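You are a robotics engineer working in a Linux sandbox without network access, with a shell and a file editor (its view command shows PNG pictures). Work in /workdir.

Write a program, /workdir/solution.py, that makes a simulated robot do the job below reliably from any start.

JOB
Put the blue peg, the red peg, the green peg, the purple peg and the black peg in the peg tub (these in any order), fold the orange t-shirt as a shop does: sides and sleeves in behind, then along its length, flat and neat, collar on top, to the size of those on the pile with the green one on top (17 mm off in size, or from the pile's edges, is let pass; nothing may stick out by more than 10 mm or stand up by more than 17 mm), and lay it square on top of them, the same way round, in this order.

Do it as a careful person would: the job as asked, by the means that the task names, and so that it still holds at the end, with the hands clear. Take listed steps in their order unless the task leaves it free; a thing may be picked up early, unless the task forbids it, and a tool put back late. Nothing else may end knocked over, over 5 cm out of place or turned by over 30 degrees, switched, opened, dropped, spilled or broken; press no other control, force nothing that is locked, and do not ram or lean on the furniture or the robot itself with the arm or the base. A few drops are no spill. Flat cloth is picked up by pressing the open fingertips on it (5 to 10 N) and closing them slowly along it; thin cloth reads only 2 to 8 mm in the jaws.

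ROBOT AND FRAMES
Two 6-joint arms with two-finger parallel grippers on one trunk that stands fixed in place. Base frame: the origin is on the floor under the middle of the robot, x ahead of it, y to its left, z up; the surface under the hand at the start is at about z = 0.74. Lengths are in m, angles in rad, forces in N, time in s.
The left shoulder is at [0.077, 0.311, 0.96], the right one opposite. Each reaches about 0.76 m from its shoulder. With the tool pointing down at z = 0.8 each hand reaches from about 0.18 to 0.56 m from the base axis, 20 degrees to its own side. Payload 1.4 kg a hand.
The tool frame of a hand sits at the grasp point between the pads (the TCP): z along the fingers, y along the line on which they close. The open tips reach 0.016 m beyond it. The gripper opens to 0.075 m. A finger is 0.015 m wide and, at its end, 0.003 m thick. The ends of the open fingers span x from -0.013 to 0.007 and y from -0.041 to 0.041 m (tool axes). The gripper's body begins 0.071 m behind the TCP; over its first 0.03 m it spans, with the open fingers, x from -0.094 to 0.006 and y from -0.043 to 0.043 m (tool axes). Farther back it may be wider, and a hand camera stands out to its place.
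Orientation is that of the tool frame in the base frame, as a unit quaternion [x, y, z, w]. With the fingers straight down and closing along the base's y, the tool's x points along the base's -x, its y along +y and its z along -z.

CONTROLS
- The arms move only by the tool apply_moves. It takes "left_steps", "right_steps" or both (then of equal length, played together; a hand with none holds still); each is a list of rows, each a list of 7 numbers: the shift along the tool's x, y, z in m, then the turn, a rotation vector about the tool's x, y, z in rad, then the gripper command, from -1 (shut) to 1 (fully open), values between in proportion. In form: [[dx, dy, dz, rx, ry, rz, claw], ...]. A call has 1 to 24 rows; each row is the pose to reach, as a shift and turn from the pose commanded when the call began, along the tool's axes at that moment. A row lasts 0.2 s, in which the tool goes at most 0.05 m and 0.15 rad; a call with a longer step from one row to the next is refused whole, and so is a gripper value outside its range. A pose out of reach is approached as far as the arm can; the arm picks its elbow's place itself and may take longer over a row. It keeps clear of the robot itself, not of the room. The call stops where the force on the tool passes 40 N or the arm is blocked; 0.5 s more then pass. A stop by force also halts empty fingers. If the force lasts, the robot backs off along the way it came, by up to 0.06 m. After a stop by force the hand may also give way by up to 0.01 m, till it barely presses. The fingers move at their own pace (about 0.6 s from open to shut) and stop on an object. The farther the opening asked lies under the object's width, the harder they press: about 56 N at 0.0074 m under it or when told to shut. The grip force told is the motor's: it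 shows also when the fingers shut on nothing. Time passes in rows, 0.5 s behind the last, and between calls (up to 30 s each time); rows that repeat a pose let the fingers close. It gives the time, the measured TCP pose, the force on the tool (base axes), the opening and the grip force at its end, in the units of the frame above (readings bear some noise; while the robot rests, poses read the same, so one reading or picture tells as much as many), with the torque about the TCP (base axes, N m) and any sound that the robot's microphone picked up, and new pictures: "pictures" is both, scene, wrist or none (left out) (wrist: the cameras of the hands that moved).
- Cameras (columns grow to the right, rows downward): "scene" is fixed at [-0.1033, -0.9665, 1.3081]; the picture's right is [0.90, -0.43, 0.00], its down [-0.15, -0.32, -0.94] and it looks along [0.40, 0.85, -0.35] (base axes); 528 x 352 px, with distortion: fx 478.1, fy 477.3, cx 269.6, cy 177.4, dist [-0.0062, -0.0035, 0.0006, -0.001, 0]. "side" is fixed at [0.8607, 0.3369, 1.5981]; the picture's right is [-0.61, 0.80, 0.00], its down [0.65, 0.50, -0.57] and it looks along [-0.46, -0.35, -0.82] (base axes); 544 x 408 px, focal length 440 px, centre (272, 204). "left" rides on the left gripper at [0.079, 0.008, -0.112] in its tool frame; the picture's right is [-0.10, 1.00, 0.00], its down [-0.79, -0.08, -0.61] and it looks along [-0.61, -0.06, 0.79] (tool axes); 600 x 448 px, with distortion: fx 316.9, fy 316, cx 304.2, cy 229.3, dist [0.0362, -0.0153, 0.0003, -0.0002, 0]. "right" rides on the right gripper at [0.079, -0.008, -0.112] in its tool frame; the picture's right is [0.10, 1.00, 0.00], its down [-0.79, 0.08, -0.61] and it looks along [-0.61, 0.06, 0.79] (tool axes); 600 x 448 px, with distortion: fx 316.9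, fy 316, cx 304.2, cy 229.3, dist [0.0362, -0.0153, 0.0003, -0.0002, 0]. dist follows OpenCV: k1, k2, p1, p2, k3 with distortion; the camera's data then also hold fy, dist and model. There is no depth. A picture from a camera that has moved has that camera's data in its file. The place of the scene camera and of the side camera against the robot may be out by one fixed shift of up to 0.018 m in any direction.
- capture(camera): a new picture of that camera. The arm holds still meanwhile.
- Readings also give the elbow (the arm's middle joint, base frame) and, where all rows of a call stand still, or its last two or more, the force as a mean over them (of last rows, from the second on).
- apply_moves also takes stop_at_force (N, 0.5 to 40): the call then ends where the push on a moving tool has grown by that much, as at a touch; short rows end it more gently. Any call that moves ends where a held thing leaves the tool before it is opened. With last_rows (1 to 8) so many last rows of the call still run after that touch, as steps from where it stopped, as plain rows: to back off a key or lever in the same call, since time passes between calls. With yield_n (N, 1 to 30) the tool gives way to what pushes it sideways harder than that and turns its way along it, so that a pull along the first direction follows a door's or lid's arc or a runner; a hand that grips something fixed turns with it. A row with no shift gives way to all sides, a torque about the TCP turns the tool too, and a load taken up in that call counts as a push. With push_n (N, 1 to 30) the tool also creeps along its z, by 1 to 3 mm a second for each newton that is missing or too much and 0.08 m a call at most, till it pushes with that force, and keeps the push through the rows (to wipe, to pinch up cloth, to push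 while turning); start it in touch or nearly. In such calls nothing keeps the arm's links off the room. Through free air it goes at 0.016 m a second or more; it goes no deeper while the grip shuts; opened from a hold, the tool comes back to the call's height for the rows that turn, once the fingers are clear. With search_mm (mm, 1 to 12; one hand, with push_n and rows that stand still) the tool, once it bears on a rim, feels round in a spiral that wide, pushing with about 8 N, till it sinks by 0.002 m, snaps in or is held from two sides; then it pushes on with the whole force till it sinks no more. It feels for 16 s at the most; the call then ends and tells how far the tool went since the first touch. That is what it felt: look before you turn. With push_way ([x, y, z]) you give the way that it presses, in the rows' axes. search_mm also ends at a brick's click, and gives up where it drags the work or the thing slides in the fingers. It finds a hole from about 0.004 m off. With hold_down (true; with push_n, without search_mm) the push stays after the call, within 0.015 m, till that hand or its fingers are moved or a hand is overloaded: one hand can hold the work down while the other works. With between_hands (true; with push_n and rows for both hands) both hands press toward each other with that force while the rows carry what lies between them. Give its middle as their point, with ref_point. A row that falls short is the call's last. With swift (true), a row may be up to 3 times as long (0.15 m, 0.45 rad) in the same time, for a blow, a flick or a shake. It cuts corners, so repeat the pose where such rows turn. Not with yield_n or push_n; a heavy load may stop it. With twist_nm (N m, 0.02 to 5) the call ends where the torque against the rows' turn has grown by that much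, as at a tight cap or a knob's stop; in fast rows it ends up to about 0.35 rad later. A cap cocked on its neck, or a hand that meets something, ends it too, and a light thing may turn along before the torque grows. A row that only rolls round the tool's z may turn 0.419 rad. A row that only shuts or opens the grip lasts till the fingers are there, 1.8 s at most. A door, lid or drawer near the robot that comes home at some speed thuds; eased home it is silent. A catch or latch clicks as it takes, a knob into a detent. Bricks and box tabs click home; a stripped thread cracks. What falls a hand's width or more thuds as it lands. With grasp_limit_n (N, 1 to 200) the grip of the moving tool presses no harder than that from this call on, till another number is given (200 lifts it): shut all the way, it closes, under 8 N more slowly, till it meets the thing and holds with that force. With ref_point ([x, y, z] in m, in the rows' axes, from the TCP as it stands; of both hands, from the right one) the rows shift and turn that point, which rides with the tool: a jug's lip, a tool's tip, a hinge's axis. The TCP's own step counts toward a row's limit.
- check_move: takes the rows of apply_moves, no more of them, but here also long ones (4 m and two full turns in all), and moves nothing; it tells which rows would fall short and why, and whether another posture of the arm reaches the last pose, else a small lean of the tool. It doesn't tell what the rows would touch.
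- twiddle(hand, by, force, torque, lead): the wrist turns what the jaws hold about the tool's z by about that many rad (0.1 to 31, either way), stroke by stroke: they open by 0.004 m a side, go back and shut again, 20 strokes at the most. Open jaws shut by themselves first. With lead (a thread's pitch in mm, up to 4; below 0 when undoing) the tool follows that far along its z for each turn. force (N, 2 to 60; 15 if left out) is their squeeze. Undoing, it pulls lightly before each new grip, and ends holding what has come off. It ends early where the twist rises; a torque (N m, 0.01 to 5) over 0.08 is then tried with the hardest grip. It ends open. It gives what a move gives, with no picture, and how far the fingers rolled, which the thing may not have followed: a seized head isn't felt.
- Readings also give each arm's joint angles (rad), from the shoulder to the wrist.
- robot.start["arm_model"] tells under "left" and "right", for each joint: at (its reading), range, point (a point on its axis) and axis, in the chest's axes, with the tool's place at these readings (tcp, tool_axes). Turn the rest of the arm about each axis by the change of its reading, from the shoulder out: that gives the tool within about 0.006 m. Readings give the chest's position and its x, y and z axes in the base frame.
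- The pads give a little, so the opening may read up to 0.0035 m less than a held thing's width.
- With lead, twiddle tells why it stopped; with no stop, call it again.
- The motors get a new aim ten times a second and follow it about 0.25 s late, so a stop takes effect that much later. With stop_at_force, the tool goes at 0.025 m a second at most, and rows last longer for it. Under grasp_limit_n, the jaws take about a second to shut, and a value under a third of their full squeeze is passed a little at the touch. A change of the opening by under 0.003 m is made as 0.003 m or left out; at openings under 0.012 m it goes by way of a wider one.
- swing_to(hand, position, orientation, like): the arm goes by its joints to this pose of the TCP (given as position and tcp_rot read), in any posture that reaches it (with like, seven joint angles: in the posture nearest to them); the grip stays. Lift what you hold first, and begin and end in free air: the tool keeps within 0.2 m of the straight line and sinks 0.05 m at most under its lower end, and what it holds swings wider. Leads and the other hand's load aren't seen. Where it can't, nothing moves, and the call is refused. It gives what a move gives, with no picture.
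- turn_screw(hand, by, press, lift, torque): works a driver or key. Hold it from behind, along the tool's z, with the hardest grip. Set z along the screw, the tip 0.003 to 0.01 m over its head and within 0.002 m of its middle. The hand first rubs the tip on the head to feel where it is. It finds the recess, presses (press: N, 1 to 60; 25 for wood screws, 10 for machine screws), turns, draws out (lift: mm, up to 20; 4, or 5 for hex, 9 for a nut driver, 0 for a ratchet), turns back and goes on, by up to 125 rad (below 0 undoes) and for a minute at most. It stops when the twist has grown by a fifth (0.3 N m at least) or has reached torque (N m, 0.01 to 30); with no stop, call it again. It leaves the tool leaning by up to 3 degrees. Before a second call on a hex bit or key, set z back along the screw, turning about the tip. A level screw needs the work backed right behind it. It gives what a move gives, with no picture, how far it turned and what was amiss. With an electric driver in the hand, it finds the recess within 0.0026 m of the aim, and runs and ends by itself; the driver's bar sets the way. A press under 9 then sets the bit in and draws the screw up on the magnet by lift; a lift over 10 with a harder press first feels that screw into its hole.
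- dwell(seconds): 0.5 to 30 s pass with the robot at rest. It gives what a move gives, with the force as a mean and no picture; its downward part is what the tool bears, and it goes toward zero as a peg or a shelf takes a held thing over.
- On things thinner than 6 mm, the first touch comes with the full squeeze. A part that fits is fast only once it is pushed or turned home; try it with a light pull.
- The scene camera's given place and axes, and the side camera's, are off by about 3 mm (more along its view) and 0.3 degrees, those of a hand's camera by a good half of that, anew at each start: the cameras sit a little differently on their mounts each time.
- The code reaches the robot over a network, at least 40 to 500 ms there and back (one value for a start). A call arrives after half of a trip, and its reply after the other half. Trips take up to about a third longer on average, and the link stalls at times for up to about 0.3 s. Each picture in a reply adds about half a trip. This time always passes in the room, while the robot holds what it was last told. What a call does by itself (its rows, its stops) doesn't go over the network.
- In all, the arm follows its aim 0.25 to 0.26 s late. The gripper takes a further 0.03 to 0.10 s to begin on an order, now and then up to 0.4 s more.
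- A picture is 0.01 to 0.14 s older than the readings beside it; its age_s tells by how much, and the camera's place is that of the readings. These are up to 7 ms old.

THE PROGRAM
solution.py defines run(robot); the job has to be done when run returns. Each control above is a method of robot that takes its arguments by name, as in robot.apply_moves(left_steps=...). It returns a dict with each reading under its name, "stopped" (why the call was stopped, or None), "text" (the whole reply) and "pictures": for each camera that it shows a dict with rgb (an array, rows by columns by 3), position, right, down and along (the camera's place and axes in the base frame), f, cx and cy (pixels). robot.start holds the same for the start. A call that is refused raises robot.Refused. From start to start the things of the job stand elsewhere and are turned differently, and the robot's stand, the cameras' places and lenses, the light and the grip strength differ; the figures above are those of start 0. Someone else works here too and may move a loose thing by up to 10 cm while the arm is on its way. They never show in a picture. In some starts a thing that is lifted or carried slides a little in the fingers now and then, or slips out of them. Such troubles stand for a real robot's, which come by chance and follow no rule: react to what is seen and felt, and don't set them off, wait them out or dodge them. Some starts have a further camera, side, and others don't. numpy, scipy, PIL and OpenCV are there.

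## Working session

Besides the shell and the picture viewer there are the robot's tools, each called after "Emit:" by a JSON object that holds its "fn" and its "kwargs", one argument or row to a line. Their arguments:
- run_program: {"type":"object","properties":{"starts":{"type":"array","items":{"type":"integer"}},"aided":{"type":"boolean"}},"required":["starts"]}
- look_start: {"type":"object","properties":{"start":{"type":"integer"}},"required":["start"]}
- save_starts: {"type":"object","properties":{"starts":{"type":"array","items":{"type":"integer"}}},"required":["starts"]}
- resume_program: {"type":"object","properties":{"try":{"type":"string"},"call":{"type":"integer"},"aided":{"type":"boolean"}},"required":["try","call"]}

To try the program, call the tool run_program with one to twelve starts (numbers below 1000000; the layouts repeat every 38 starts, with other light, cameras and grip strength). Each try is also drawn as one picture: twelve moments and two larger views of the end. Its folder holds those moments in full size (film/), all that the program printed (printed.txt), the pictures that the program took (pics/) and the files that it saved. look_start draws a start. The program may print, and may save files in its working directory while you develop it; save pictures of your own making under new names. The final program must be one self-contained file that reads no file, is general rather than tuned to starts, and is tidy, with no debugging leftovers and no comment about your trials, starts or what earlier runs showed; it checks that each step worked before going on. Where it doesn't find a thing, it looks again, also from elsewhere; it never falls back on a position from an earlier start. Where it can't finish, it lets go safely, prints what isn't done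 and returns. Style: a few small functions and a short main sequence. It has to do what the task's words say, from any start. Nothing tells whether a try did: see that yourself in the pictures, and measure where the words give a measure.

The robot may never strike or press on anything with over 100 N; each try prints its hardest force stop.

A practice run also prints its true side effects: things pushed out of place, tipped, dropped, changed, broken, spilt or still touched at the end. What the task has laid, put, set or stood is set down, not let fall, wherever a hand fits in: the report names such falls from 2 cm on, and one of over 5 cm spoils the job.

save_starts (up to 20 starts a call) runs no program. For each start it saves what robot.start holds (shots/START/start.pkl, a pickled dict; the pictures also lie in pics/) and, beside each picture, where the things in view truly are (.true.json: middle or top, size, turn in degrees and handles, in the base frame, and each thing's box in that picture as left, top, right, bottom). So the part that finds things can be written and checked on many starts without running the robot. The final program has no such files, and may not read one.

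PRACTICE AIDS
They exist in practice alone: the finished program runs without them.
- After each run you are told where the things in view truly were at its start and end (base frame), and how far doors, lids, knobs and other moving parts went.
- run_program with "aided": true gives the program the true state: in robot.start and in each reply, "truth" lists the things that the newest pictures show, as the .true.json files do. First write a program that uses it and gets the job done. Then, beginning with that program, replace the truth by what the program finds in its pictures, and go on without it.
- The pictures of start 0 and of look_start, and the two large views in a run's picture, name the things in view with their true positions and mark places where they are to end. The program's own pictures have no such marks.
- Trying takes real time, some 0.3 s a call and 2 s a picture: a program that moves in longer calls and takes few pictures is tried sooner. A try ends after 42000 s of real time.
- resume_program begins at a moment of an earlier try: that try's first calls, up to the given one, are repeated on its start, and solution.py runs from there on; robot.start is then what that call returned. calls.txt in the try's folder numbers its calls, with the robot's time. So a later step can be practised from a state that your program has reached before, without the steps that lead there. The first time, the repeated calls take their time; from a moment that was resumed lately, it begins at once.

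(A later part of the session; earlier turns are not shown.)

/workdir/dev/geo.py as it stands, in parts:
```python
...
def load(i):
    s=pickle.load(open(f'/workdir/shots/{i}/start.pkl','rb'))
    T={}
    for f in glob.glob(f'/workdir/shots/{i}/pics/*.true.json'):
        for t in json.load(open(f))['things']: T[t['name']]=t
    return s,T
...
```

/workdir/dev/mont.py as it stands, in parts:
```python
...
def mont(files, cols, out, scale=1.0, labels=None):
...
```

```bash
cd /workdir && ls runs/006_start150 runs/006_start302; cat runs/006_start150/dev.txt; cat dev/mont.py; python3 dev/mont.py dev/a.png 3 0.8 runs/006_start150/s*right.jpg
```

```text
runs/006_start150:
calls.txt
dev.txt
film
film.png
log.pkl
o05_hem.jpg
o10_cuff.jpg
pics
printed.txt
s01_hemtouch_right.jpg
s02_hemshut_right.jpg
s03_hemlaid_right.jpg
s04_hem_right.jpg
s05_hem_side.jpg
s06_cufftouch_right.jpg
s07_cuffshut_right.jpg
s08_cufflaid_right.jpg
s09_cuff_right.jpg
s10_cuff_side.jpg
solution.py

runs/006_start302:
calls.txt
dev.txt
film
film.png
log.pkl
o05_low.jpg
o10_hem.jpg
pics
printed.txt
s01_lowtouch_right.jpg
s02_lowshut_right.jpg
s03_lowlaid_right.jpg
s04_low_right.jpg
s05_low_side.jpg
s06_hemtouch_right.jpg
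s07_hemshut_right.jpg
s08_hemlaid_right.jpg
s09_hem_right.jpg
s10_hem_side.jpg
solution.py
[  3.5|   8] #2 survey r tip [ 0.3169 -0.1815  1.0298] err [-1.1 -1.1 -0.2] [-0.4  0.3 -0. ] F [2.8 1.8 2. ] open 0.0749
[  6.2|  16] #4 survey r tip [ 0.4664 -0.0396  0.9497] err [ 8.6  0.6 -0.3] [ 0.6 -1.5 -0.2] F [-6.8 -4.2 -3. ] open 0.0749
[  9.1|  25] #6 survey r tip [ 0.3368 -0.2819  0.8557] err [-1.3 -1.4 -4.3] [-0.3  0.5  0.1] F [3.5 0.8 0. ] open 0.0749
[ 11.7|  33] #8 survey r tip [ 0.4785 -0.3394  0.9609] err [0.3 0.9 0.9] [ 0.3 -0.2 -0.1] F [-4.5  0.5 -2.4] open 0.0749
[ 11.7|  35] variant 3 calib [-18.5249  -8.3799   1.1526] 0.5544999474764442 [ 0.5267  0.3034  0.0438  3.9269  0.71   -3.2248]
[ 15.5|  44] #10 hover r tip [ 0.2568 -0.3458  0.7564] err [-8.  -0.4 -0.6] [-0.   1.5 -0.4] F [0.3 0.  2.1] open 0.0262
[ 17.0|  83] #11 touch r tip [ 0.2589 -0.3449  0.7417] err [-6.   0.4 -0.3] [-0.   1.  -0.2] F [ 0.  -0.5  9.3] open 0.0262
[ 23.6| 460] #13 shut r tip [ 0.2594 -0.3419  0.7415] err [-5.4  3.5 -0.5] [ 0.9  0.8 -0.2] F [ 0.7 -0.4 11.3] open 0.0023
[ 26.5| 572] STOPPED 15 stopped in row 9 (right hand): the held thing left the tool; the commanded pose is now the measured one
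[ 26.5| 572] #15 laid r tip [ 0.2565 -0.2354  0.7514] err [0. 0. 0.] [0. 0. 0.] F [-1.4 -1.5  2.3] open 0.0
[ 30.4| 629] hem [[0.257, -0.251, 0.751], [0.252, -0.021, 0.742], [0.597, 0.069, 0.742], [0.569, -0.419, 0.742]] [0.687, -0.183, 0.742] 0.765
[ 34.3| 643] #21 hover r tip [ 0.5424 -0.4133  0.7508] err [-6.9 -2.5 -6.2] [-0.1  1.3  0.1] F [ 0.5 -0.1  1.2] open 0.0262
[ 35.7| 679] #22 touch r tip [ 0.548  -0.4138  0.7421] err [-1.3 -3.   0.1] [-0.2  0.1 -0.4] F [ 4.1 -2.1  8.8] open 0.0262
[ 42.4| 802] #24 shut r tip [ 0.5477 -0.4086  0.7411] err [-1.6  2.2 -0.9] [ 0.8  0.1 -0.4] F [-1.8 -0.2  8.1] open 0.0027
[ 47.1| 887] #26 laid r tip [ 0.5437 -0.1542  0.7548] err [-0.2  2.7  0.8] [ 0.1 -0.1 -0.1] F [-7.  -2.1  0.5] open 0.0027
[ 51.8| 925] cuff [[0.26, -0.246, 0.757], [0.252, -0.021, 0.742], [0.599, 0.068, 0.742], [0.558, -0.152, 0.758]] [0.684, -0.185, 0.742] 0.764
import sys, cv2, numpy as np
def mont(files, cols, out, scale=1.0, labels=None):
    ims=[]
    for i,f in enumerate(files):
        im=cv2.imread(f) if isinstance(f,str) else f.copy()
        if im is None: continue
        if scale!=1: im=cv2.resize(im,None,fx=scale,fy=scale,interpolation=cv2.INTER_AREA if scale<1 else cv2.INTER_CUBIC)
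        lab=labels[i] if labels else (f[-28:] if isinstance(f,str) else str(i))
        cv2.putText(im,lab,(3,14),cv2.FONT_HERSHEY_SIMPLEX,0.45,(0,0,0),3)
        cv2.putText(im,lab,(3,14),cv2.FONT_HERSHEY_SIMPLEX,0.45,(0,255,255),1)
        ims.append(im)
    h=max(i.shape[0] for i in ims); w=max(i.shape[1] for i in ims)
    rows=(len(ims)+cols-1)//cols
    M=np.zeros((rows*h,cols*w,3),np.uint8)
    for k,im in enumerate(ims):
        r,c=divmod(k,cols); M[r*h:r*h+im.shape[0],c*w:c*w+im.shape[1]]=im
    cv2.imwrite(out,M)
if __name__=='__main__':
    mont(sys.argv[4:],int(sys.argv[2]),sys.argv[1],float(sys.argv[3]))
```

View /workdir/dev/a.png

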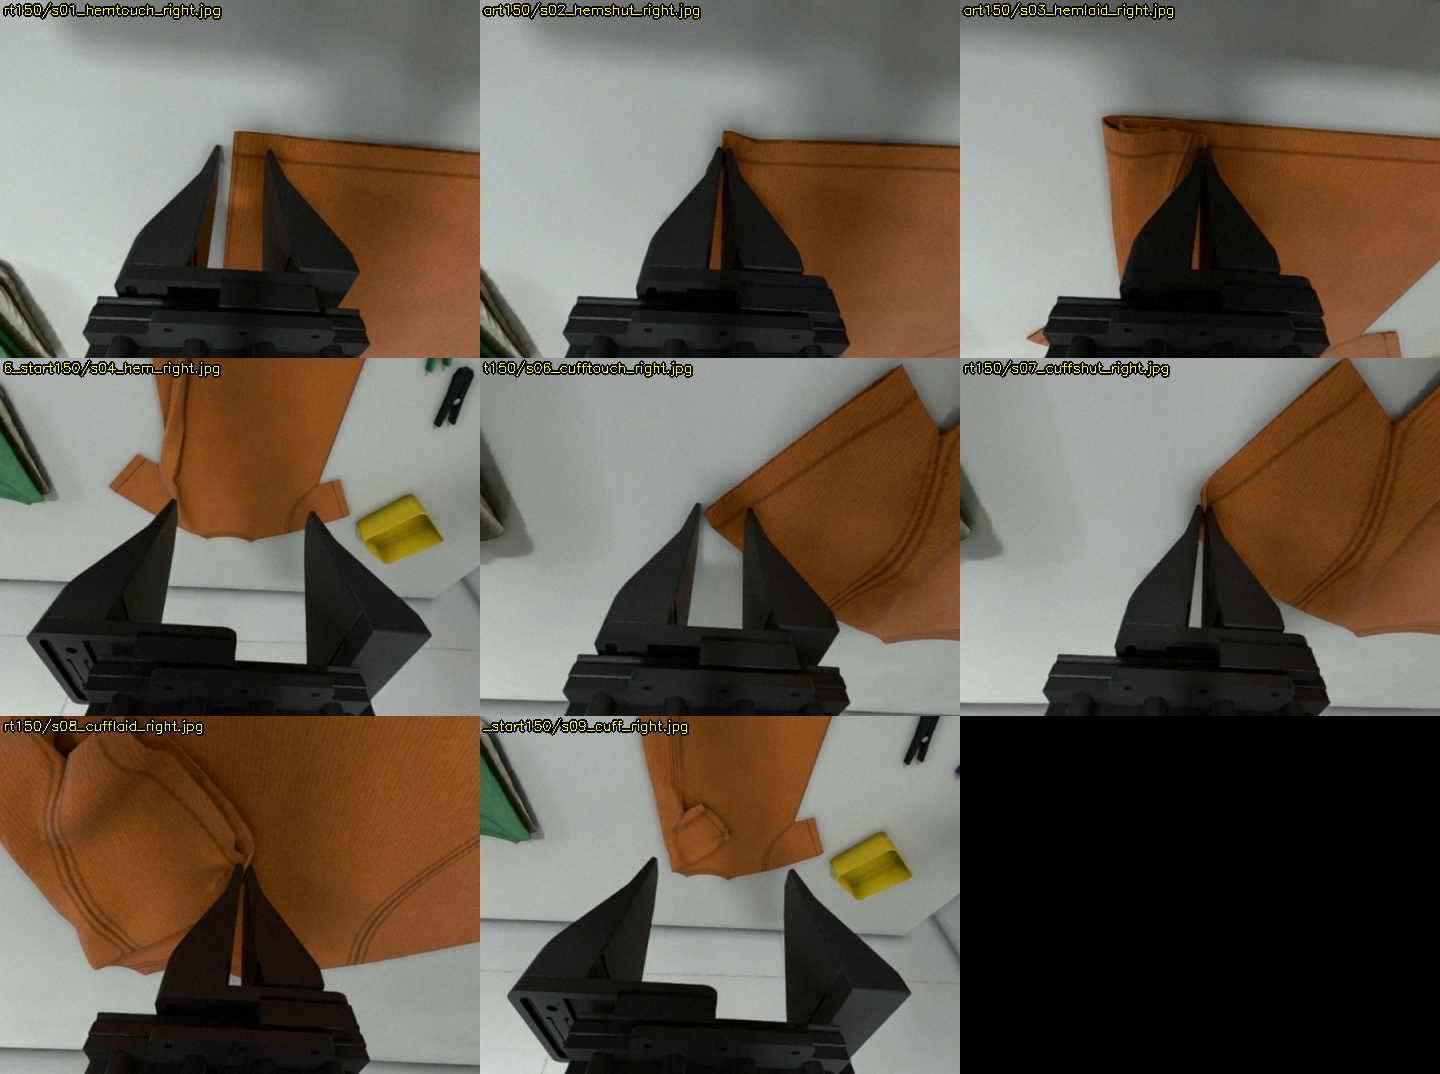

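```bash
cd /workdir && python3 - <<'E'
import cv2,sys
sys.path.insert(0,'dev')
from mont import mont
def crop(f,box,s=3):
    im=cv2.imread(f); x0,y0,x1,y1=box
    return cv2.resize(im[y0:y1,x0:x1],None,fx=s,fy=s,interpolation=cv2.INTER_CUBIC)
import glob
ims=[crop('runs/006_start150/s02_hemshut_right.jpg',(230,130,390,260)),crop('runs/006_start150/s03_hemlaid_right.jpg',(165,120,325,250)),crop('runs/006_start150/s07_cuffshut_right.jpg',(230,120,390,250))]
for f in ['runs/006_start226/s01*','runs/006_start226/s02*','runs/006_start226/s03*','runs/006_start302/s02*','runs/006_start302/s03*','runs/006_start302/s04*']:
    ims.append(cv2.resize(cv2.imread(glob.glob(f)[0]),(480,358)))
mont(ims,3,'dev/a.png')
E
cat runs/006_start226/dev.txt | tail -6; python3 - <<'E'
import pickle
for s in (150,226,302):
    st,log=pickle.load(open(f'/workdir/runs/006_start{s}/log.pkl','rb'))
    print(s,[(round(r['t'],1),r['right_opening'],r['right_gripper_force']) for n,k,r in log if n=='apply_moves'][5:])
E
```

```text
[ 15.5|  46] #10 hover r tip [ 0.4535 -0.3407  0.7565] err [-3.7 -0.2 -0.5] [-0.2  0.7 -0.6] F [ 0.1 -0.2  2. ] open 0.0265
[ 17.0|  78] #11 touch r tip [ 0.456  -0.3413  0.7411] err [-1.1 -0.8 -0.9] [-0.2  0.1  0.5] F [-0.1  0.2  7.3] open 0.0264
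[ 23.3| 431] #13 shut r tip [ 0.4563 -0.3383  0.741 ] err [-0.8  2.2 -1. ] [ 1.  -0.   0.4] F [-0.1  0.7  9.7] open 0.0019
[ 25.4| 508] STOPPED 15 stopped in row 5 (right hand): the held thing left the tool; the commanded pose is now the measured one
[ 25.4| 508] #15 laid r tip [ 0.4522 -0.2963  0.777 ] err [0. 0. 0.] [0. 0. 0.] F [-0.7 -0.1 -2.4] open 0.0
[ 29.8| 524] mid [[0.258, -0.352, 0.742], [0.261, -0.019, 0.742], [0.6, 0.066, 0.742], [0.602, -0.437, 0.741]] [0.69, -0.185, 0.742] 0.748
150 [(15.5, 0.0262, 0.1), (17.0, 0.0262, 0.1), (23.6, 0.0023, 10.8), (26.5, 0.0, 0.1), (28.4, 0.035, 0.1), (30.4, 0.0749, 0.0), (34.3, 0.0262, 0.0), (35.7, 0.0262, 0.1), (42.4, 0.0027, 7.4), (47.1, 0.0027, 7.2), (48.9, 0.0346, 0.1), (51.8, 0.0749, 0.2)]
226 [(15.5, 0.0265, 0.0), (17.0, 0.0264, 0.0), (23.3, 0.0019, 2.5), (25.4, 0.0, 39.9), (27.5, 0.035, 0.0), (29.8, 0.075, 0.1)]
302 [(14.9, 0.0262, 0.1), (16.5, 0.0262, 0.1), (18.6, 0.0027, 51.9), (22.9, 0.0027, 52.1), (24.5, 0.0353, 0.1), (26.9, 0.0749, 0.0), (30.4, 0.0224, 0.1), (31.8, 0.0224, 0.3), (33.6, 0.0, 39.7), (36.5, 0.0, 40.4), (38.1, 0.035, 0.0), (40.2, 0.0749, 0.0)]
```

View /workdir/dev/a.png

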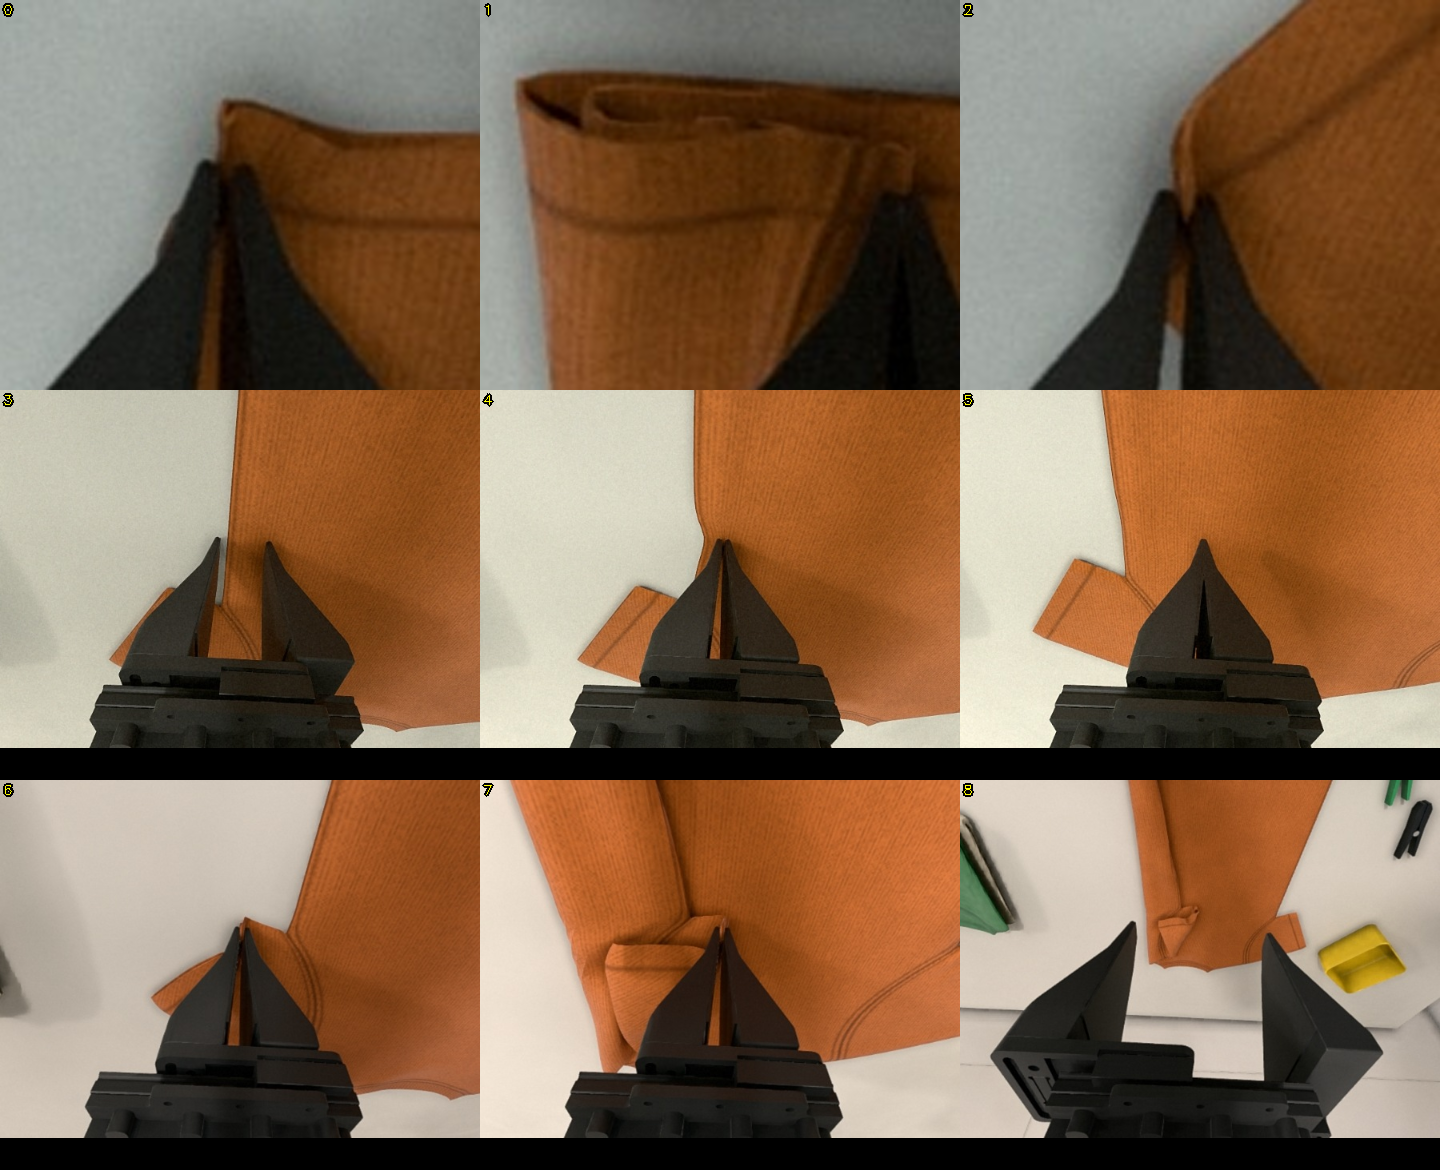

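```bash
cd /workdir && python3 - <<'E'
import pickle,glob
for d in sorted(glob.glob('runs/006*'))+['runs/003_start2','runs/004_start2']:
    try: st,log=pickle.load(open(d+'/log.pkl','rb'))
    except Exception as e: print(d,e); continue
    t=0;out=[]
    for n,k,r in log:
        if n!='apply_moves': continue
        rows=k.get('right_steps') or k.get('left_steps')
        if rows[-1][6]<-0.99: out.append((len(rows),round(r['t']-t,1),r['right_opening'],r['right_gripper_force']))
        t=r['t']
    print(d,out)
st,log=pickle.load(open('runs/006_start150/log.pkl','rb'))
print(log[12][2]['text']); print(log[12][1]); print(log[14][2]['text'])
E
cat runs/003_start2/printed.txt | tail -30
```

```text
runs/006_start112 [(3, 6.5, 0.0026, 6.8), (19, 4.6, 0.0024, 6.4), (3, 1.8, 0.0, 37.4), (9, 2.8, 0.0, 37.8)]
runs/006_start150 [(3, 6.6, 0.0023, 10.8), (9, 2.9, 0.0, 0.1), (3, 6.7, 0.0027, 7.4), (19, 4.7, 0.0027, 7.2)]
runs/006_start188 [(3, 6.2, 0.0017, 18.8), (21, 4.9, 0.0017, 18.9), (3, 1.6, 0.0, 40.3), (11, 2.9, 0.0, 39.6)]
runs/006_start226 [(3, 6.3, 0.0019, 2.5), (10, 2.1, 0.0, 39.9)]
runs/006_start264 [(3, 1.8, 0.0, 35.7), (19, 5.0, 0.0, 35.0), (3, 2.1, 0.0, 40.1), (13, 3.6, 0.0, 40.4)]
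runs/006_start302 [(3, 2.1, 0.0027, 51.9), (17, 4.3, 0.0027, 52.1), (3, 1.8, 0.0, 39.7), (10, 2.9, 0.0, 40.4)]
runs/006_start340 [(3, 6.6, 0.0025, 9.9), (23, 5.3, 0.0025, 9.6), (3, 1.7, 0.0, 39.8), (11, 2.9, 0.0, 39.6)]
runs/006_start36 []
runs/006_start74 []
runs/003_start2 [Errno 2] No such file or directory: 'runs/003_start2/log.pkl'
runs/004_start2 too many values to unpack (expected 2)
t: 23.6
left_position: [0.2473, 0.3609, 1.0197]
left_tcp_rot: [0.003, 1.0, 0.001, 0.005]
left_contact_force: [0.6, -0.8, -1.2]
left_mean force: [0.36, -0.34, -1.4]
left_wrist_torque: [0.06, -0.05, 0.05]
left_opening: 0.0749
left_gripper_force: 0.1
left_joint angles: [-0.258, -0.124, 0.0, 1.782, 1.473, 1.569, -0.264]
left_elbow: [0.0479, 0.2971, 1.2219]
right_position: [0.2738, -0.3427, 0.7559]
right_tcp_rot: [0.024, 0.999, 0.009, 0.03]
right_contact_force: [0.7, -0.4, 11.3]
right_mean force: [1.08, -0.34, 12.53]
right_wrist_torque: [0.07, 0.16, 0.05]
right_opening: 0.0023
right_gripper_force: 10.8
right_joint angles: [-0.188, 0.342, 0.0, 2.454, 0.288, 1.545, -0.141]
right_elbow: [0.1671, -0.32, 1.2092]
right joints allow a turn about the tool's z of: [2.269, -1.92]
chest position: [-0.0, -0.0001, 0.96]
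chest axes: [[1.0, 0.0, 0.0001], [0.0, 1.0, -0.0001], [-0.0001, 0.0001, 1.0]]
{'right_steps': [[0.0, 0.0, 0.0, 0.0, 0.0, 0.0, -0.6533333333333333], [0.0, 0.0, 0.0, 0.0, 0.0, 0.0, -1.0], [0.0, 0.0, 0.0, 0.0, 0.0, 0.0, -1.0]]}
t: 26.5
left_position: [0.2474, 0.361, 1.0199]
left_tcp_rot: [0.003, 1.0, 0.001, 0.005]
left_contact_force: [1.0, 0.4, -1.1]
left_wrist_torque: [0.02, 0.01, 0.05]
left_opening: 0.0749
left_gripper_force: 0.0
left_joint angles: [-0.258, -0.124, 0.0, 1.782, 1.473, 1.569, -0.264]
left_elbow: [0.0479, 0.2971, 1.2219]
right_position: [0.2713, -0.2279, 0.7664]
right_tcp_rot: [0.026, 0.999, 0.015, 0.028]
right_contact_force: [-1.4, -1.5, 2.3]
right_wrist_torque: [-0.02, 0.07, 0.06]
right_opening: 0.0
right_gripper_force: 0.1
right_joint angles: [0.26, 0.307, 0.0, 2.44, 0.333, 1.559, 0.311]
right_elbow: [0.1559, -0.2738, 1.2121]
right joints allow a turn about the tool's z of: [1.745, -2.618]
chest position: [0.0001, -0.0002, 0.96]
chest axes: [[1.0, 0.0, 0.0], [0.0, 1.0, 0.0], [0.0, 0.0, 1.0]]
stopped in row 9 (right hand): the held thing left the tool; the commanded pose is now the measured onecat: runs/003_start2/printed.txt: No such file or directory
```

```bash
cd /workdir && python3 - <<'E'
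import cv2,sys,glob
sys.path.insert(0,'dev')
from mont import mont
fs=[]
for s in (112,188,340):
    fs+= [glob.glob(f'runs/006_start{s}/{p}*')[0] for p in ('s01','s02','s03','o05')]
ims=[cv2.resize(cv2.imread(f),None,fx=0.66,fy=0.66) for f in fs]
mont(ims,4,'dev/a.png',labels=[f[9:] for f in fs])
E
```

```text
(no output)
```

View /workdir/dev/a.png

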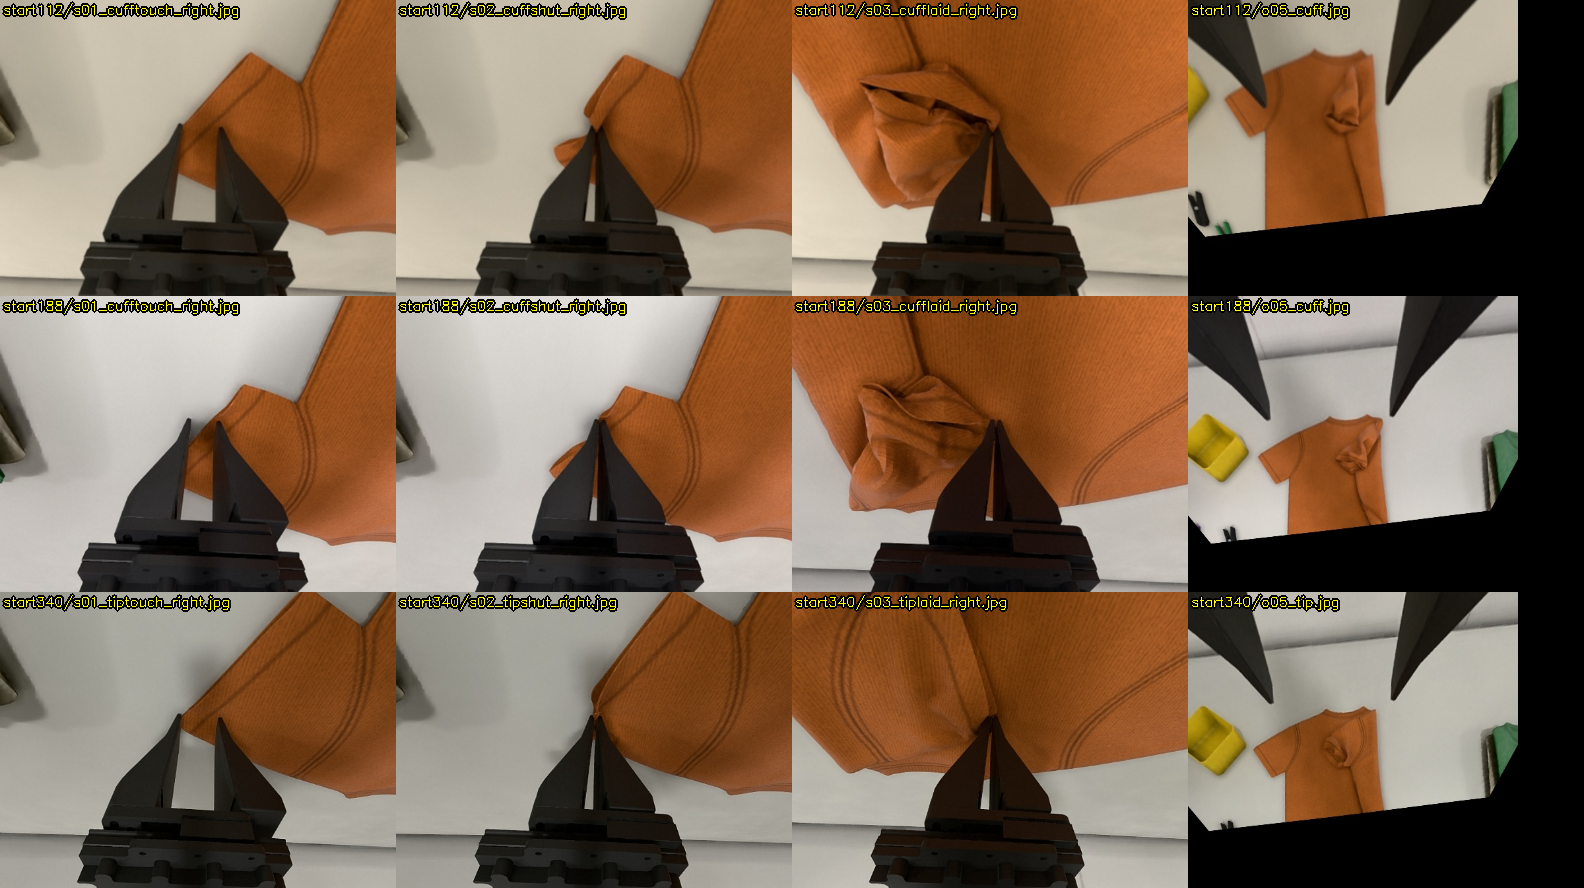

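```bash
cd /workdir && cat dev/geo.py | head -40; python3 - <<'E'
import json,glob,numpy as np
for s in range(38):
    T={}
    for f in glob.glob(f'shots/{s}/pics/*.true.json'):
        for t in json.load(open(f))['things']: T[t['name']]=t
    if s==0: print(T.keys()); print([t for n,t in T.items() if 'green t' in n or 'tub' in n or 'red peg' in n])
    sh=[t for n,t in T.items() if 'orange' in n][0]
    c=np.array(sh['own_corners'])[:,:2]; v=(c[1]-c[0])+(c[2]-c[3]); h=(c[0]+c[1])/2
    g=[t for n,t in T.items() if 'green t' in n]; tub=[t for n,t in T.items() if 'tub' in n]
    def f(t):
        if not t: return '   -'
        t=t[0]; m=t.get('middle') or t.get('top'); return '%.2f %.2f %4.0f'%(m[0],m[1],t.get('turn',t.get('yaw',0)) or 0)
    print(s,'hem %.3f %.3f %.0f'%(*h,np.degrees(np.arctan2(v[1],v[0]))-90),'| pile',f(g),'| tub',f(tub))
E
```

```text
import numpy as np, cv2, pickle, json, glob
def load(i):
    s=pickle.load(open(f'/workdir/shots/{i}/start.pkl','rb'))
    T={}
    for f in glob.glob(f'/workdir/shots/{i}/pics/*.true.json'):
        for t in json.load(open(f))['things']: T[t['name']]=t
    return s,T
def K(p): return np.array([[p['f'],0,p['cx']],[0,p.get('fy',p['f']),p['cy']],[0,0,1]],float)
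def D(p): return np.array(p.get('dist',np.zeros(5)),float)
def RC(p): return np.array([p['right'],p['down'],p['along']],float).T
def proj(p,X):
    X=(np.atleast_2d(X)-np.array(p['position']))@RC(p)
    return cv2.projectPoints(X.reshape(-1,1,3),np.zeros(3),np.zeros(3),K(p),D(p))[0].reshape(-1,2)
def back(p,uv,z):
    n=cv2.undistortPoints(np.array(uv,float).reshape(-1,1,2),K(p),D(p)).reshape(-1,2)
    d=np.c_[n,np.ones(len(n))]@RC(p).T
    o=np.array(p['position'])
    return o+d*((z-o[2])/d[:,2])[:,None]
def ortho(p,z=0.742,x=(0.1,0.9),y=(-1.0,0.5),res=0.002):
    xs=np.arange(x[1],x[0],-res); ys=np.arange(y[1],y[0],-res)
    X,Y=np.meshgrid(xs,ys,indexing='ij')
    P=np.c_[X.ravel(),Y.ravel(),np.full(X.size,z)]
    C=(P-np.array(p['position']))@RC(p)
    bad=(C[:,2]<0.02)|(np.hypot(C[:,0],C[:,1])>1.3*C[:,2])
    n=C[:,:2]/np.maximum(C[:,2:],1e-3); r2=(n**2).sum(1); d=D(p)
    n=n*(1+d[0]*r2+d[1]*r2*r2)[:,None]
    uv=n*[p['f'],p.get('fy',p['f'])]+[p['cx'],p['cy']]
    uv[bad]=-10
    uv=uv.reshape(*X.shape,2).astype(np.float32)
    return cv2.remap(p['rgb'][...,::-1].copy(),uv[...,0],uv[...,1],cv2.INTER_LINEAR)
dict_keys(['blue peg', 'peg tub', 'red peg', 'green peg', 'purple peg', 'black peg', 'orange t-shirt'])
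[{'name': 'peg tub', 'top': [0.652, 0.103, 0.744], 'size': [0.114, 0.114], 'yaw': 171.0}, {'name': 'red peg', 'centre': [0.425, -0.021, 0.748], 'size': [0.076, 0.024, 0.016], 'yaw': 23.0, 'tilt': 0, 'foot_top_z': [0.74, 0.756], 'box': [-9, 250, 3, 267]}]
0 hem 0.335 -0.276 0 | pile    - | tub 0.65 0.10  171Traceback (most recent call last):
  File "<stdin>", line 13, in <module>
  File "<stdin>", line 12, in f
TypeError: 'NoneType' object is not subscriptable
```

```bash
cd /workdir && python3 - <<'E'
import json,glob,numpy as np
for s in range(38):
    T={}
    for f in glob.glob(f'shots/{s}/pics/*.true.json'):
        for t in json.load(open(f))['things']: T[t['name']]=t
    sh=[t for n,t in T.items() if 'orange' in n][0]
    c=np.array(sh['own_corners'])[:,:2]; v=(c[1]-c[0])+(c[2]-c[3]); h=(c[0]+c[1])/2
    g=[t for n,t in T.items() if 'green t' in n]; tub=[t for n,t in T.items() if 'tub' in n]
    if s==1: print(g, sh)
    def f(t):
        if not t: return '       -       '
        t=t[0]; m=t.get('centre') or t.get('top'); return '%.2f %.2f %4.0f'%(m[0],m[1],t.get('yaw',0) or 0)
    print(s,'hem %.3f %.3f %2.0f'%(*h,np.degrees(np.arctan2(v[1],v[0]))-90),'| pile',f(g),'| tub',f(tub))
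E
```

```text
0 hem 0.335 -0.276  0 | pile        -        | tub 0.65 0.10  171
[] {'name': 'orange t-shirt', 'centre': [0.469, -0.149, 0.742], 'corners': [[0.241, -0.32, 0.742], [0.589, -0.399, 0.743], [0.579, 0.106, 0.743], [0.234, 0.013, 0.742]], 'top_z': 0.749, 'own_corners': [[0.241, -0.32, 0.742], [0.234, 0.013, 0.742], [0.579, 0.106, 0.743], [0.589, -0.399, 0.743]], 'lies_open': 1.0, 'neck': [0.672, -0.145, 0.742], 'box': [-9, 152, 154, 322]}
1 hem 0.237 -0.153  1 | pile        -        | tub 0.58 0.29 -120
2 hem 0.320 -0.116  1 | pile        -        | tub 0.59 0.29  -78
3 hem 0.311 -0.133  1 | pile        -        | tub 0.59 0.24  -67
4 hem 0.283 -0.231  0 | pile        -        | tub 0.65 0.19  -79
5 hem 0.260 -0.153 -1 | pile        -        | tub 0.57 0.26  -97
6 hem 0.198 -0.280 -1 | pile        -        | tub 0.54 0.09 -126
7 hem 0.255 -0.185 -1 | pile        -        | tub 0.62 0.17 -129
8 hem 0.263 -0.155 -0 | pile        -        | tub 0.63 0.20  -72
9 hem 0.385 -0.330 -1 | pile        -        | tub        -       
10 hem 0.263 -0.253  0 | pile        -        | tub 0.65 0.17 -101
11 hem 0.351 -0.320 -4 | pile        -        | tub 0.70 0.05 -107
12 hem 0.178 -0.198 -0 | pile        -        | tub 0.53 0.24 -123
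13 hem 0.206 -0.274  2 | pile        -        | tub 0.48 0.12  -59
14 hem 0.247 -0.185  0 | pile        -        | tub 0.58 0.18  -82
15 hem 0.196 -0.099 -2 | pile        -        | tub 0.54 0.23 -122
16 hem 0.213 -0.247  5 | pile        -        | tub 0.61 0.17  -80
17 hem 0.308 -0.351  4 | pile        -        | tub 0.69 0.05  -68
18 hem 0.295 -0.284 -0 | pile        -        | tub 0.61 0.10 -121
19 hem 0.320 -0.274  2 | pile        -        | tub 0.66 0.11  -94
20 hem 0.264 -0.200  1 | pile        -        | tub 0.54 0.18 -110
21 hem 0.205 -0.132  2 | pile        -        | tub 0.62 0.23  -58
22 hem 0.188 -0.202 -1 | pile        -        | tub 0.52 0.13  -77
23 hem 0.308 -0.288  4 | pile        -        | tub 0.68 0.11  167
24 hem 0.378 -0.247  3 | pile        -        | tub 0.71 0.12 -116
25 hem 0.303 -0.189  3 | pile        -        | tub 0.66 0.17  152
26 hem 0.213 -0.300  0 | pile        -        | tub 0.54 0.08 -118
27 hem 0.181 -0.202  1 | pile        -        | tub 0.51 0.18  -98
28 hem 0.289 -0.340  1 | pile        -        | tub 0.64 0.05  -90
29 hem 0.277 -0.201 -0 | pile        -        | tub 0.62 0.19 -121
30 hem 0.343 -0.255 -2 | pile        -        | tub 0.61 0.07  -89
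31 hem 0.279 -0.288 -2 | pile        -        | tub 0.61 0.07 -116
32 hem 0.256 -0.120  0 | pile        -        | tub 0.62 0.23 -102
33 hem 0.330 -0.327 -1 | pile        -        | tub 0.55 0.04  -94
34 hem 0.354 -0.118 -4 | pile        -        | tub 0.66 0.25  -74
35 hem 0.324 -0.194 -2 | pile        -        | tub 0.70 0.16 -173
36 hem 0.258 -0.180  0 | pile        -        | tub 0.60 0.18 -129
37 hem 0.251 -0.230  3 | pile        -        | tub 0.59 0.16 -111
```

```bash
cd /workdir && cat dev/cal.py; ls runs/006_start150/pics | head -8; cat runs/006_start150/pics/*right.json | head -30; sed -n 1,60p dev/e2.py; python3 -c "
import pickle
for s in (2,9,12,24,28):
    d=pickle.load(open(f'runs/005_start{s}/log.pkl','rb')); print(type(d),len(d)); 
print([type(x) for x in d[:3]]); print(d[1][:2] if isinstance(d[1],tuple) else list(d[1])[:5])
" | cut -c1-600
```

```text
import sys; sys.path.insert(0,'/workdir/dev')
exec(open('/workdir/dev/lib0.py').read()); exec(open('/workdir/dev/kin0.py').read())
from geo import *
from scipy.optimize import least_squares
def orange(rgb):
    f=cv2.GaussianBlur(rgb.astype(np.float32),(0,0),0.8)+1
    r,g,b=f[...,0],f[...,1],f[...,2]
    sat=(r-b)/r; hue=(g-b)/np.maximum(r-b,1)
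    return (sat>0.42)&(hue>0.15)&(hue<0.55)&(r>70),sat,f
def outline(p,step=6):
    m,sat,f=orange(p['rgb'])
    m=cv2.morphologyEx(m.astype(np.uint8),cv2.MORPH_OPEN,np.ones((3,3)))
    cs,_=cv2.findContours(m,cv2.RETR_EXTERNAL,cv2.CHAIN_APPROX_NONE)
    out=[]
    for c in cs:
        if cv2.contourArea(c)<600: continue
        c=c[:,0].astype(np.float32); t=np.roll(c,-4,0)-np.roll(c,4,0); t/=np.linalg.norm(t,axis=1)[:,None]+1e-6
        n=np.c_[-t[:,1],t[:,0]]
        c=c[::step];n=n[::step]
        s=np.arange(-5,7.01,0.5); xy=(c[:,None]+n[:,None]*s[None,:,None]).astype(np.float32)
        ok=(xy.min((1,2))>1)&(xy[...,0].max(1)<598)&(xy[...,1].max(1)<446)
        F=cv2.remap(f,xy[...,0],xy[...,1],cv2.INTER_LINEAR)
        S=F[...,0]-F[...,2]
        ok&=(F[:,-1,2]>90)&(S[:,-1]/F[:,-1,0]<0.3)&(S[:,0]/F[:,0,0]>0.42)
        for i in np.nonzero(ok)[0]:
            w=np.clip((S[i]-S[i,-1])/(S[i,0]-S[i,-1]),0,1)
            out.append(c[i]+n[i]*(s[0]-0.25+w.sum()*0.5))
    if not out: return np.zeros((0,3))
    n=cv2.undistortPoints(np.array(out,float).reshape(-1,1,2),K(p),D(p)).reshape(-1,2)
    return np.c_[n,np.ones(len(n))]
HALF=np.array([[0,0.1665],[0.262,0.1665],[0.247,0.200],[0.346,0.2525],[0.405,0.165],[0.43,0.10],[0.437,0.066],[0.447,0.054],[0.436,0.028],[0.434,0.0]])
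def poly(h): return np.vstack([h,h[-2::-1]*[1,-1]])
def sdist(P,V):
    A=V;B=np.roll(V,-1,0);d=B-A
    t=np.clip(((P[:,None]-A)*d).sum(2)/(d*d).sum(1),0,1)
    e=P[:,None]-A-t[...,None]*d; dd=np.linalg.norm(e,axis=2); k=dd.argmin(1); i=np.arange(len(P))
    return dd[i,k]*np.sign(d[k,0]*e[i,k,1]-d[k,1]*e[i,k,0])
def getrun(d):
    st=pickle.load(open(d+'/start.pkl','rb')); L=pickle.load(open(d+'/log.pkl','rb'))
    sh=[t for t in st['truth'] if 'orange' in t['name']][0]; c=np.array(sh['own_corners'])[:,:2]
    o=(c[0]+c[1])/2; v=(c[1]-c[0])+(c[2]-c[3]); v/=np.linalg.norm(v); u=np.array([v[1],-v[0]])
    V=[]
    for tag,cmd,r in L:
        for h,p in r.get('pictures',{}).items():
            if h in WAIST:
                ray=outline(p)
                if len(ray)>30: V.append(dict(h=h,ray=ray,q=np.array(r[h+'_joint angles'])[IDX],p=np.array(r[h+'_position']),R=Rot.from_quat(r[h+'_tcp_rot']).as_matrix(),cp=np.array(p['position']),cR=RC(p),F=np.r_[r[h+'_contact_force'],r[h+'_wrist_torque']],cmd=cmd[h],pic=p))
    return st,V,o,np.array([u,v])
def resid(v,dp,dr,o,A,V):
    Rr=Rot.from_rotvec(dr).as_matrix(); c=v['p']+dp+Rr@(v['cp']-v['p']); d=v['ray']@(Rr@v['cR']).T
    t=(0.742-c[2])/d[:,2]; X=c[:2]+d[:,:2]*t[:,None]
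    return sdist((X-o)@A.T,V)*0.35/t
def sdn(P,V):
    A=V;d=np.roll(V,-1,0)-A
    t=np.clip(((P[:,None]-A)*d).sum(2)/(d*d).sum(1),0,1)
    e=P[:,None]-A-t[...,None]*d; k=(e*e).sum(2).argmin(1)
    return A[k],(A+d)[k]
def match(v,dp,dr,o,A,V):
    Rr=Rot.from_rotvec(dr).as_matrix(); c=v['p']+dp+Rr@(v['cp']-v['p']); d=v['ray']@(Rr@v['cR']).T
    t=(0.742-c[2])/d[:,2]; X=c[:2]+d[:,:2]*t[:,None]
    a,b=sdn((X-o)@A.T,V); z=np.full((len(a),1),0.742)
    v['a']=np.c_[a@A+o,z]; v['b']=np.c_[b@A+o,z]
def angres(v,dp,dr):
    Rr=Rot.from_rotvec(dr).as_matrix(); c=v['p']+dp+Rr@(v['cp']-v['p']); d=v['ray']@(Rr@v['cR']).T
    n=np.cross(v['a']-c,v['b']-c); n/=np.linalg.norm(n,axis=1)[:,None]
    return (n*d).sum(1)/np.linalg.norm(d,axis=1)*317
000_left.json
000_left.png
000_right.json
000_right.png
000_scene.json
000_scene.png
000_side.json
000_side.png
{"position": [0.191, -0.038, 1.1008], "right": [-0.1169, 0.9932, -0.0007], "down": [0.7759, 0.0917, 0.6241], "along": [0.6199, 0.0724, -0.7814], "f": 316.9, "cx": 304.2, "cy": 229.3, "fy": 316.0, "dist": [0.0362, -0.0153, 0.0003, -0.0002, 0], "model": "radial", "age_s": 0.082}{"position": [0.2308, -0.2282, 1.1467], "right": [-0.5094, 0.8603, -0.0163], "down": [0.6008, 0.3691, 0.7091], "along": [0.616, 0.3514, -0.705], "f": 316.9, "cx": 304.2, "cy": 229.3, "fy": 316.0, "dist": [0.0362, -0.0153, 0.0003, -0.0002, 0], "model": "radial", "age_s": 0.096}{"position": [0.369, -0.0204, 1.0663], "right": [0.3533, 0.9215, 0.1614], "down": [0.6216, -0.3601, 0.6957], "along": [0.6992, -0.1455, -0.7], "f": 316.9, "cx": 304.2, "cy": 229.3, "fy": 316.0, "dist": [0.0362, -0.0153, 0.0003, -0.0002, 0], "model": "radial", "age_s": 0.073}{"position": [0.2683, -0.2929, 0.9913], "right": [-0.1738, 0.9847, 0.004], "down": [0.8336, 0.145, 0.5331], "along":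 [0.5245, 0.096, -0.846], "f": 316.9, "cx": 304.2, "cy": 229.3, "fy": 316.0, "dist": [0.0362, -0.0153, 0.0003, -0.0002, 0], "model": "radial", "age_s": 0.083}{"position": [0.4152, -0.4074, 1.0811], "right": [-0.855, 0.4941, -0.1574], "down": [0.2798, 0.6951, 0.6622], "along": [0.4366, 0.5221, -0.7326], "f": 316.9, "cx": 304.2, "cy": 229.3, "fy": 316.0, "dist": [0.0362, -0.0153, 0.0003, -0.0002, 0], "model": "radial", "age_s": 0.093}{"position": [0.1878, -0.3478, 0.864], "right": [-0.0501, 0.9987, -0.0067], "down": [0.7544, 0.0422, 0.655], "along": [0.6544, 0.0278, -0.7556], "f": 316.9, "cx": 304.2, "cy": 229.3, "fy": 316.0, "dist": [0.0362, -0.0153, 0.0003, -0.0002, 0], "model": "radial", "age_s": 0.092}{"position": [0.1878, -0.3466, 0.8634], "right": [-0.0515, 0.9986, 0.012], "down": [0.7515, 0.0309, 0.659], "along": [0.6577, 0.0429, -0.752], "f": 316.9, "cx": 304.2, "cy": 229.3, "fy": 316.0, "dist": [0.0362, -0.0153, 0.0003, -0.0002, 0], "model": "radial", "age_s": 0.097}{"position": [0.1856, -0.2327, 0.874], "right": [-0.047, 0.9986, 0.0244], "down": [0.7542, 0.0194, 0.6564], "along": [0.6551, 0.0493, -0.7539], "f": 316.9, "cx": 304.2, "cy": 229.3, "fy": 316.0, "dist": [0.0362, -0.0153, 0.0003, -0.0002, 0], "model": "radial", "age_s": 0.1}{"position": [0.2138, -0.1849, 1.1492], "right": [-0.0507, 0.9978, 0.0434], "down": [0.6118, -0.0033, 0.791], "along": [0.7893, 0.0667, -0.6103], "f": 316.9, "cx": 304.2, "cy": 229.3, "fy": 316.0, "dist": [0.0362, -0.0153, 0.0003, -0.0002, 0], "model": "radial", "age_s": 0.105}{"position": [0.4643, -0.4187, 0.8576], "right": [-0.048, 0.9987, -0.0157], "down": [0.6824, 0.0444, 0.7296], "along": [0.7294, 0.0243, -0.6837], "f": 316.9, "cx": 304.2, "cy": 229.3, "fy": 316.0, "dist": [0.0362, -0.0153, 0.0003, -0.0002, 0], "model": "radial",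 "age_s": 0.098}{"position": [0.464, -0.4157, 0.8572], "right": [-0.0474, 0.9989, 0.0019], "down": [0.6811, 0.0309, 0.7315], "along": [0.7306, 0.0359, -0.6818], "f": 316.9, "cx": 304.2, "cy": 229.3, "fy": 316.0, "dist": [0.0362, -0.0153, 0.0003, -0.0002, 0], "model": "radial", "age_s": 0.079}{"position": [0.4621, -0.1551, 0.8721], "right": [-0.0544, 0.9982, 0.0264], "down": [0.6807, 0.0177, 0.7324], "along": [0.7306, 0.0578, -0.6804], "f": 316.9, "cx": 304.2, "cy": 229.3, "fy": 316.0, "dist": [0.0362, -0.0153, 0.0003, -0.0002, 0], "model": "radial", "age_s": 0.081}{"position": [0.2071, -0.1882, 1.1533], "right": [-0.0504, 0.9986, 0.0177], "down": [0.6561, 0.0198, 0.7544], "along": [0.753, 0.0497, -0.6562], "f": 316.9, "cx": 304.2, "cy": 229.3, "fy": 316.0, "dist": [0.0362, -0.0153, 0.0003, -0.0002, 0], "model": "radial", "age_s": 0.077}def run(robot):
    g=Rig(robot); rng=np.random.default_rng(1)
    sh=[t for t in robot.start['truth'] if 'orange' in t['name']][0]
    c=np.array(sh['own_corners']); mid=np.array(sh['centre'])
    park={'left':(np.array([0.25,0.38,1.0]),ori(0)),'right':(np.array([0.25,-0.42,1.0]),ori(rad(-20)))}
    try:
        g.go({'left':park['left']})
        for h in ('right','left'):
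            k=Kin(robot.start,h); n=0
            while n<(16 if h=='right' else 10):
                p=np.array([rng.uniform(0.25,0.65),mid[1]+rng.uniform(-0.25,0.35),rng.uniform(0.86,1.1)])
                if h=='left' and p[1]<-0.15: continue
                a=azim(h,p); R=ori(a+rad(rng.uniform(-80,80)),rad(rng.uniform(-5,40)),a)
                cam=p+R@[0.079,0,-0.112]; d=R@np.array([-0.3,0,0.95]); hit=cam+d*(0.742-cam[2])/d[2]
                if np.linalg.norm(hit-mid)>0.22 or k.ik(p,R,margin=0.1)[1]>1e-3 or cam[0]<0.2: continue
                n+=1
                g.go({h:(p,R)},v=0.049,w=0.149,hold=1,pictures='wrist'); g.show(h)
            g.go({h:park[h]},v=0.049,w=0.149)
    finally:
        pickle.dump(robot.start,open('start.pkl','wb'))
        g.save()
<class 'list'> 29
<class 'list'> 29
<class 'list'> 29
<class 'list'> 29
<class 'list'> 29
[<class 'tuple'>, <class 'tuple'>, <class 'tuple'>]
('move', {'left': (array([0.25, 0.38, 1.  ]), array([[-1.00000000e+00,  1.05171516e-19, -4.36868327e-20],
       [-1.56259377e-18,  1.00000000e+00, -3.49842155e-18],
       [ 3.89994036e-19, -6.90907293e-18, -1.00000000e+00]])), 'right': (array([ 0.43139916, -0.50357498,  0.95674712]), array([[-0.2347699 ,  0.96648312,  0.10389164],
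       [ 0.96874337,  0.24144033, -0.05694611],
       [-0.08012109,  0.0872751 , -0.99295703]]))})
```

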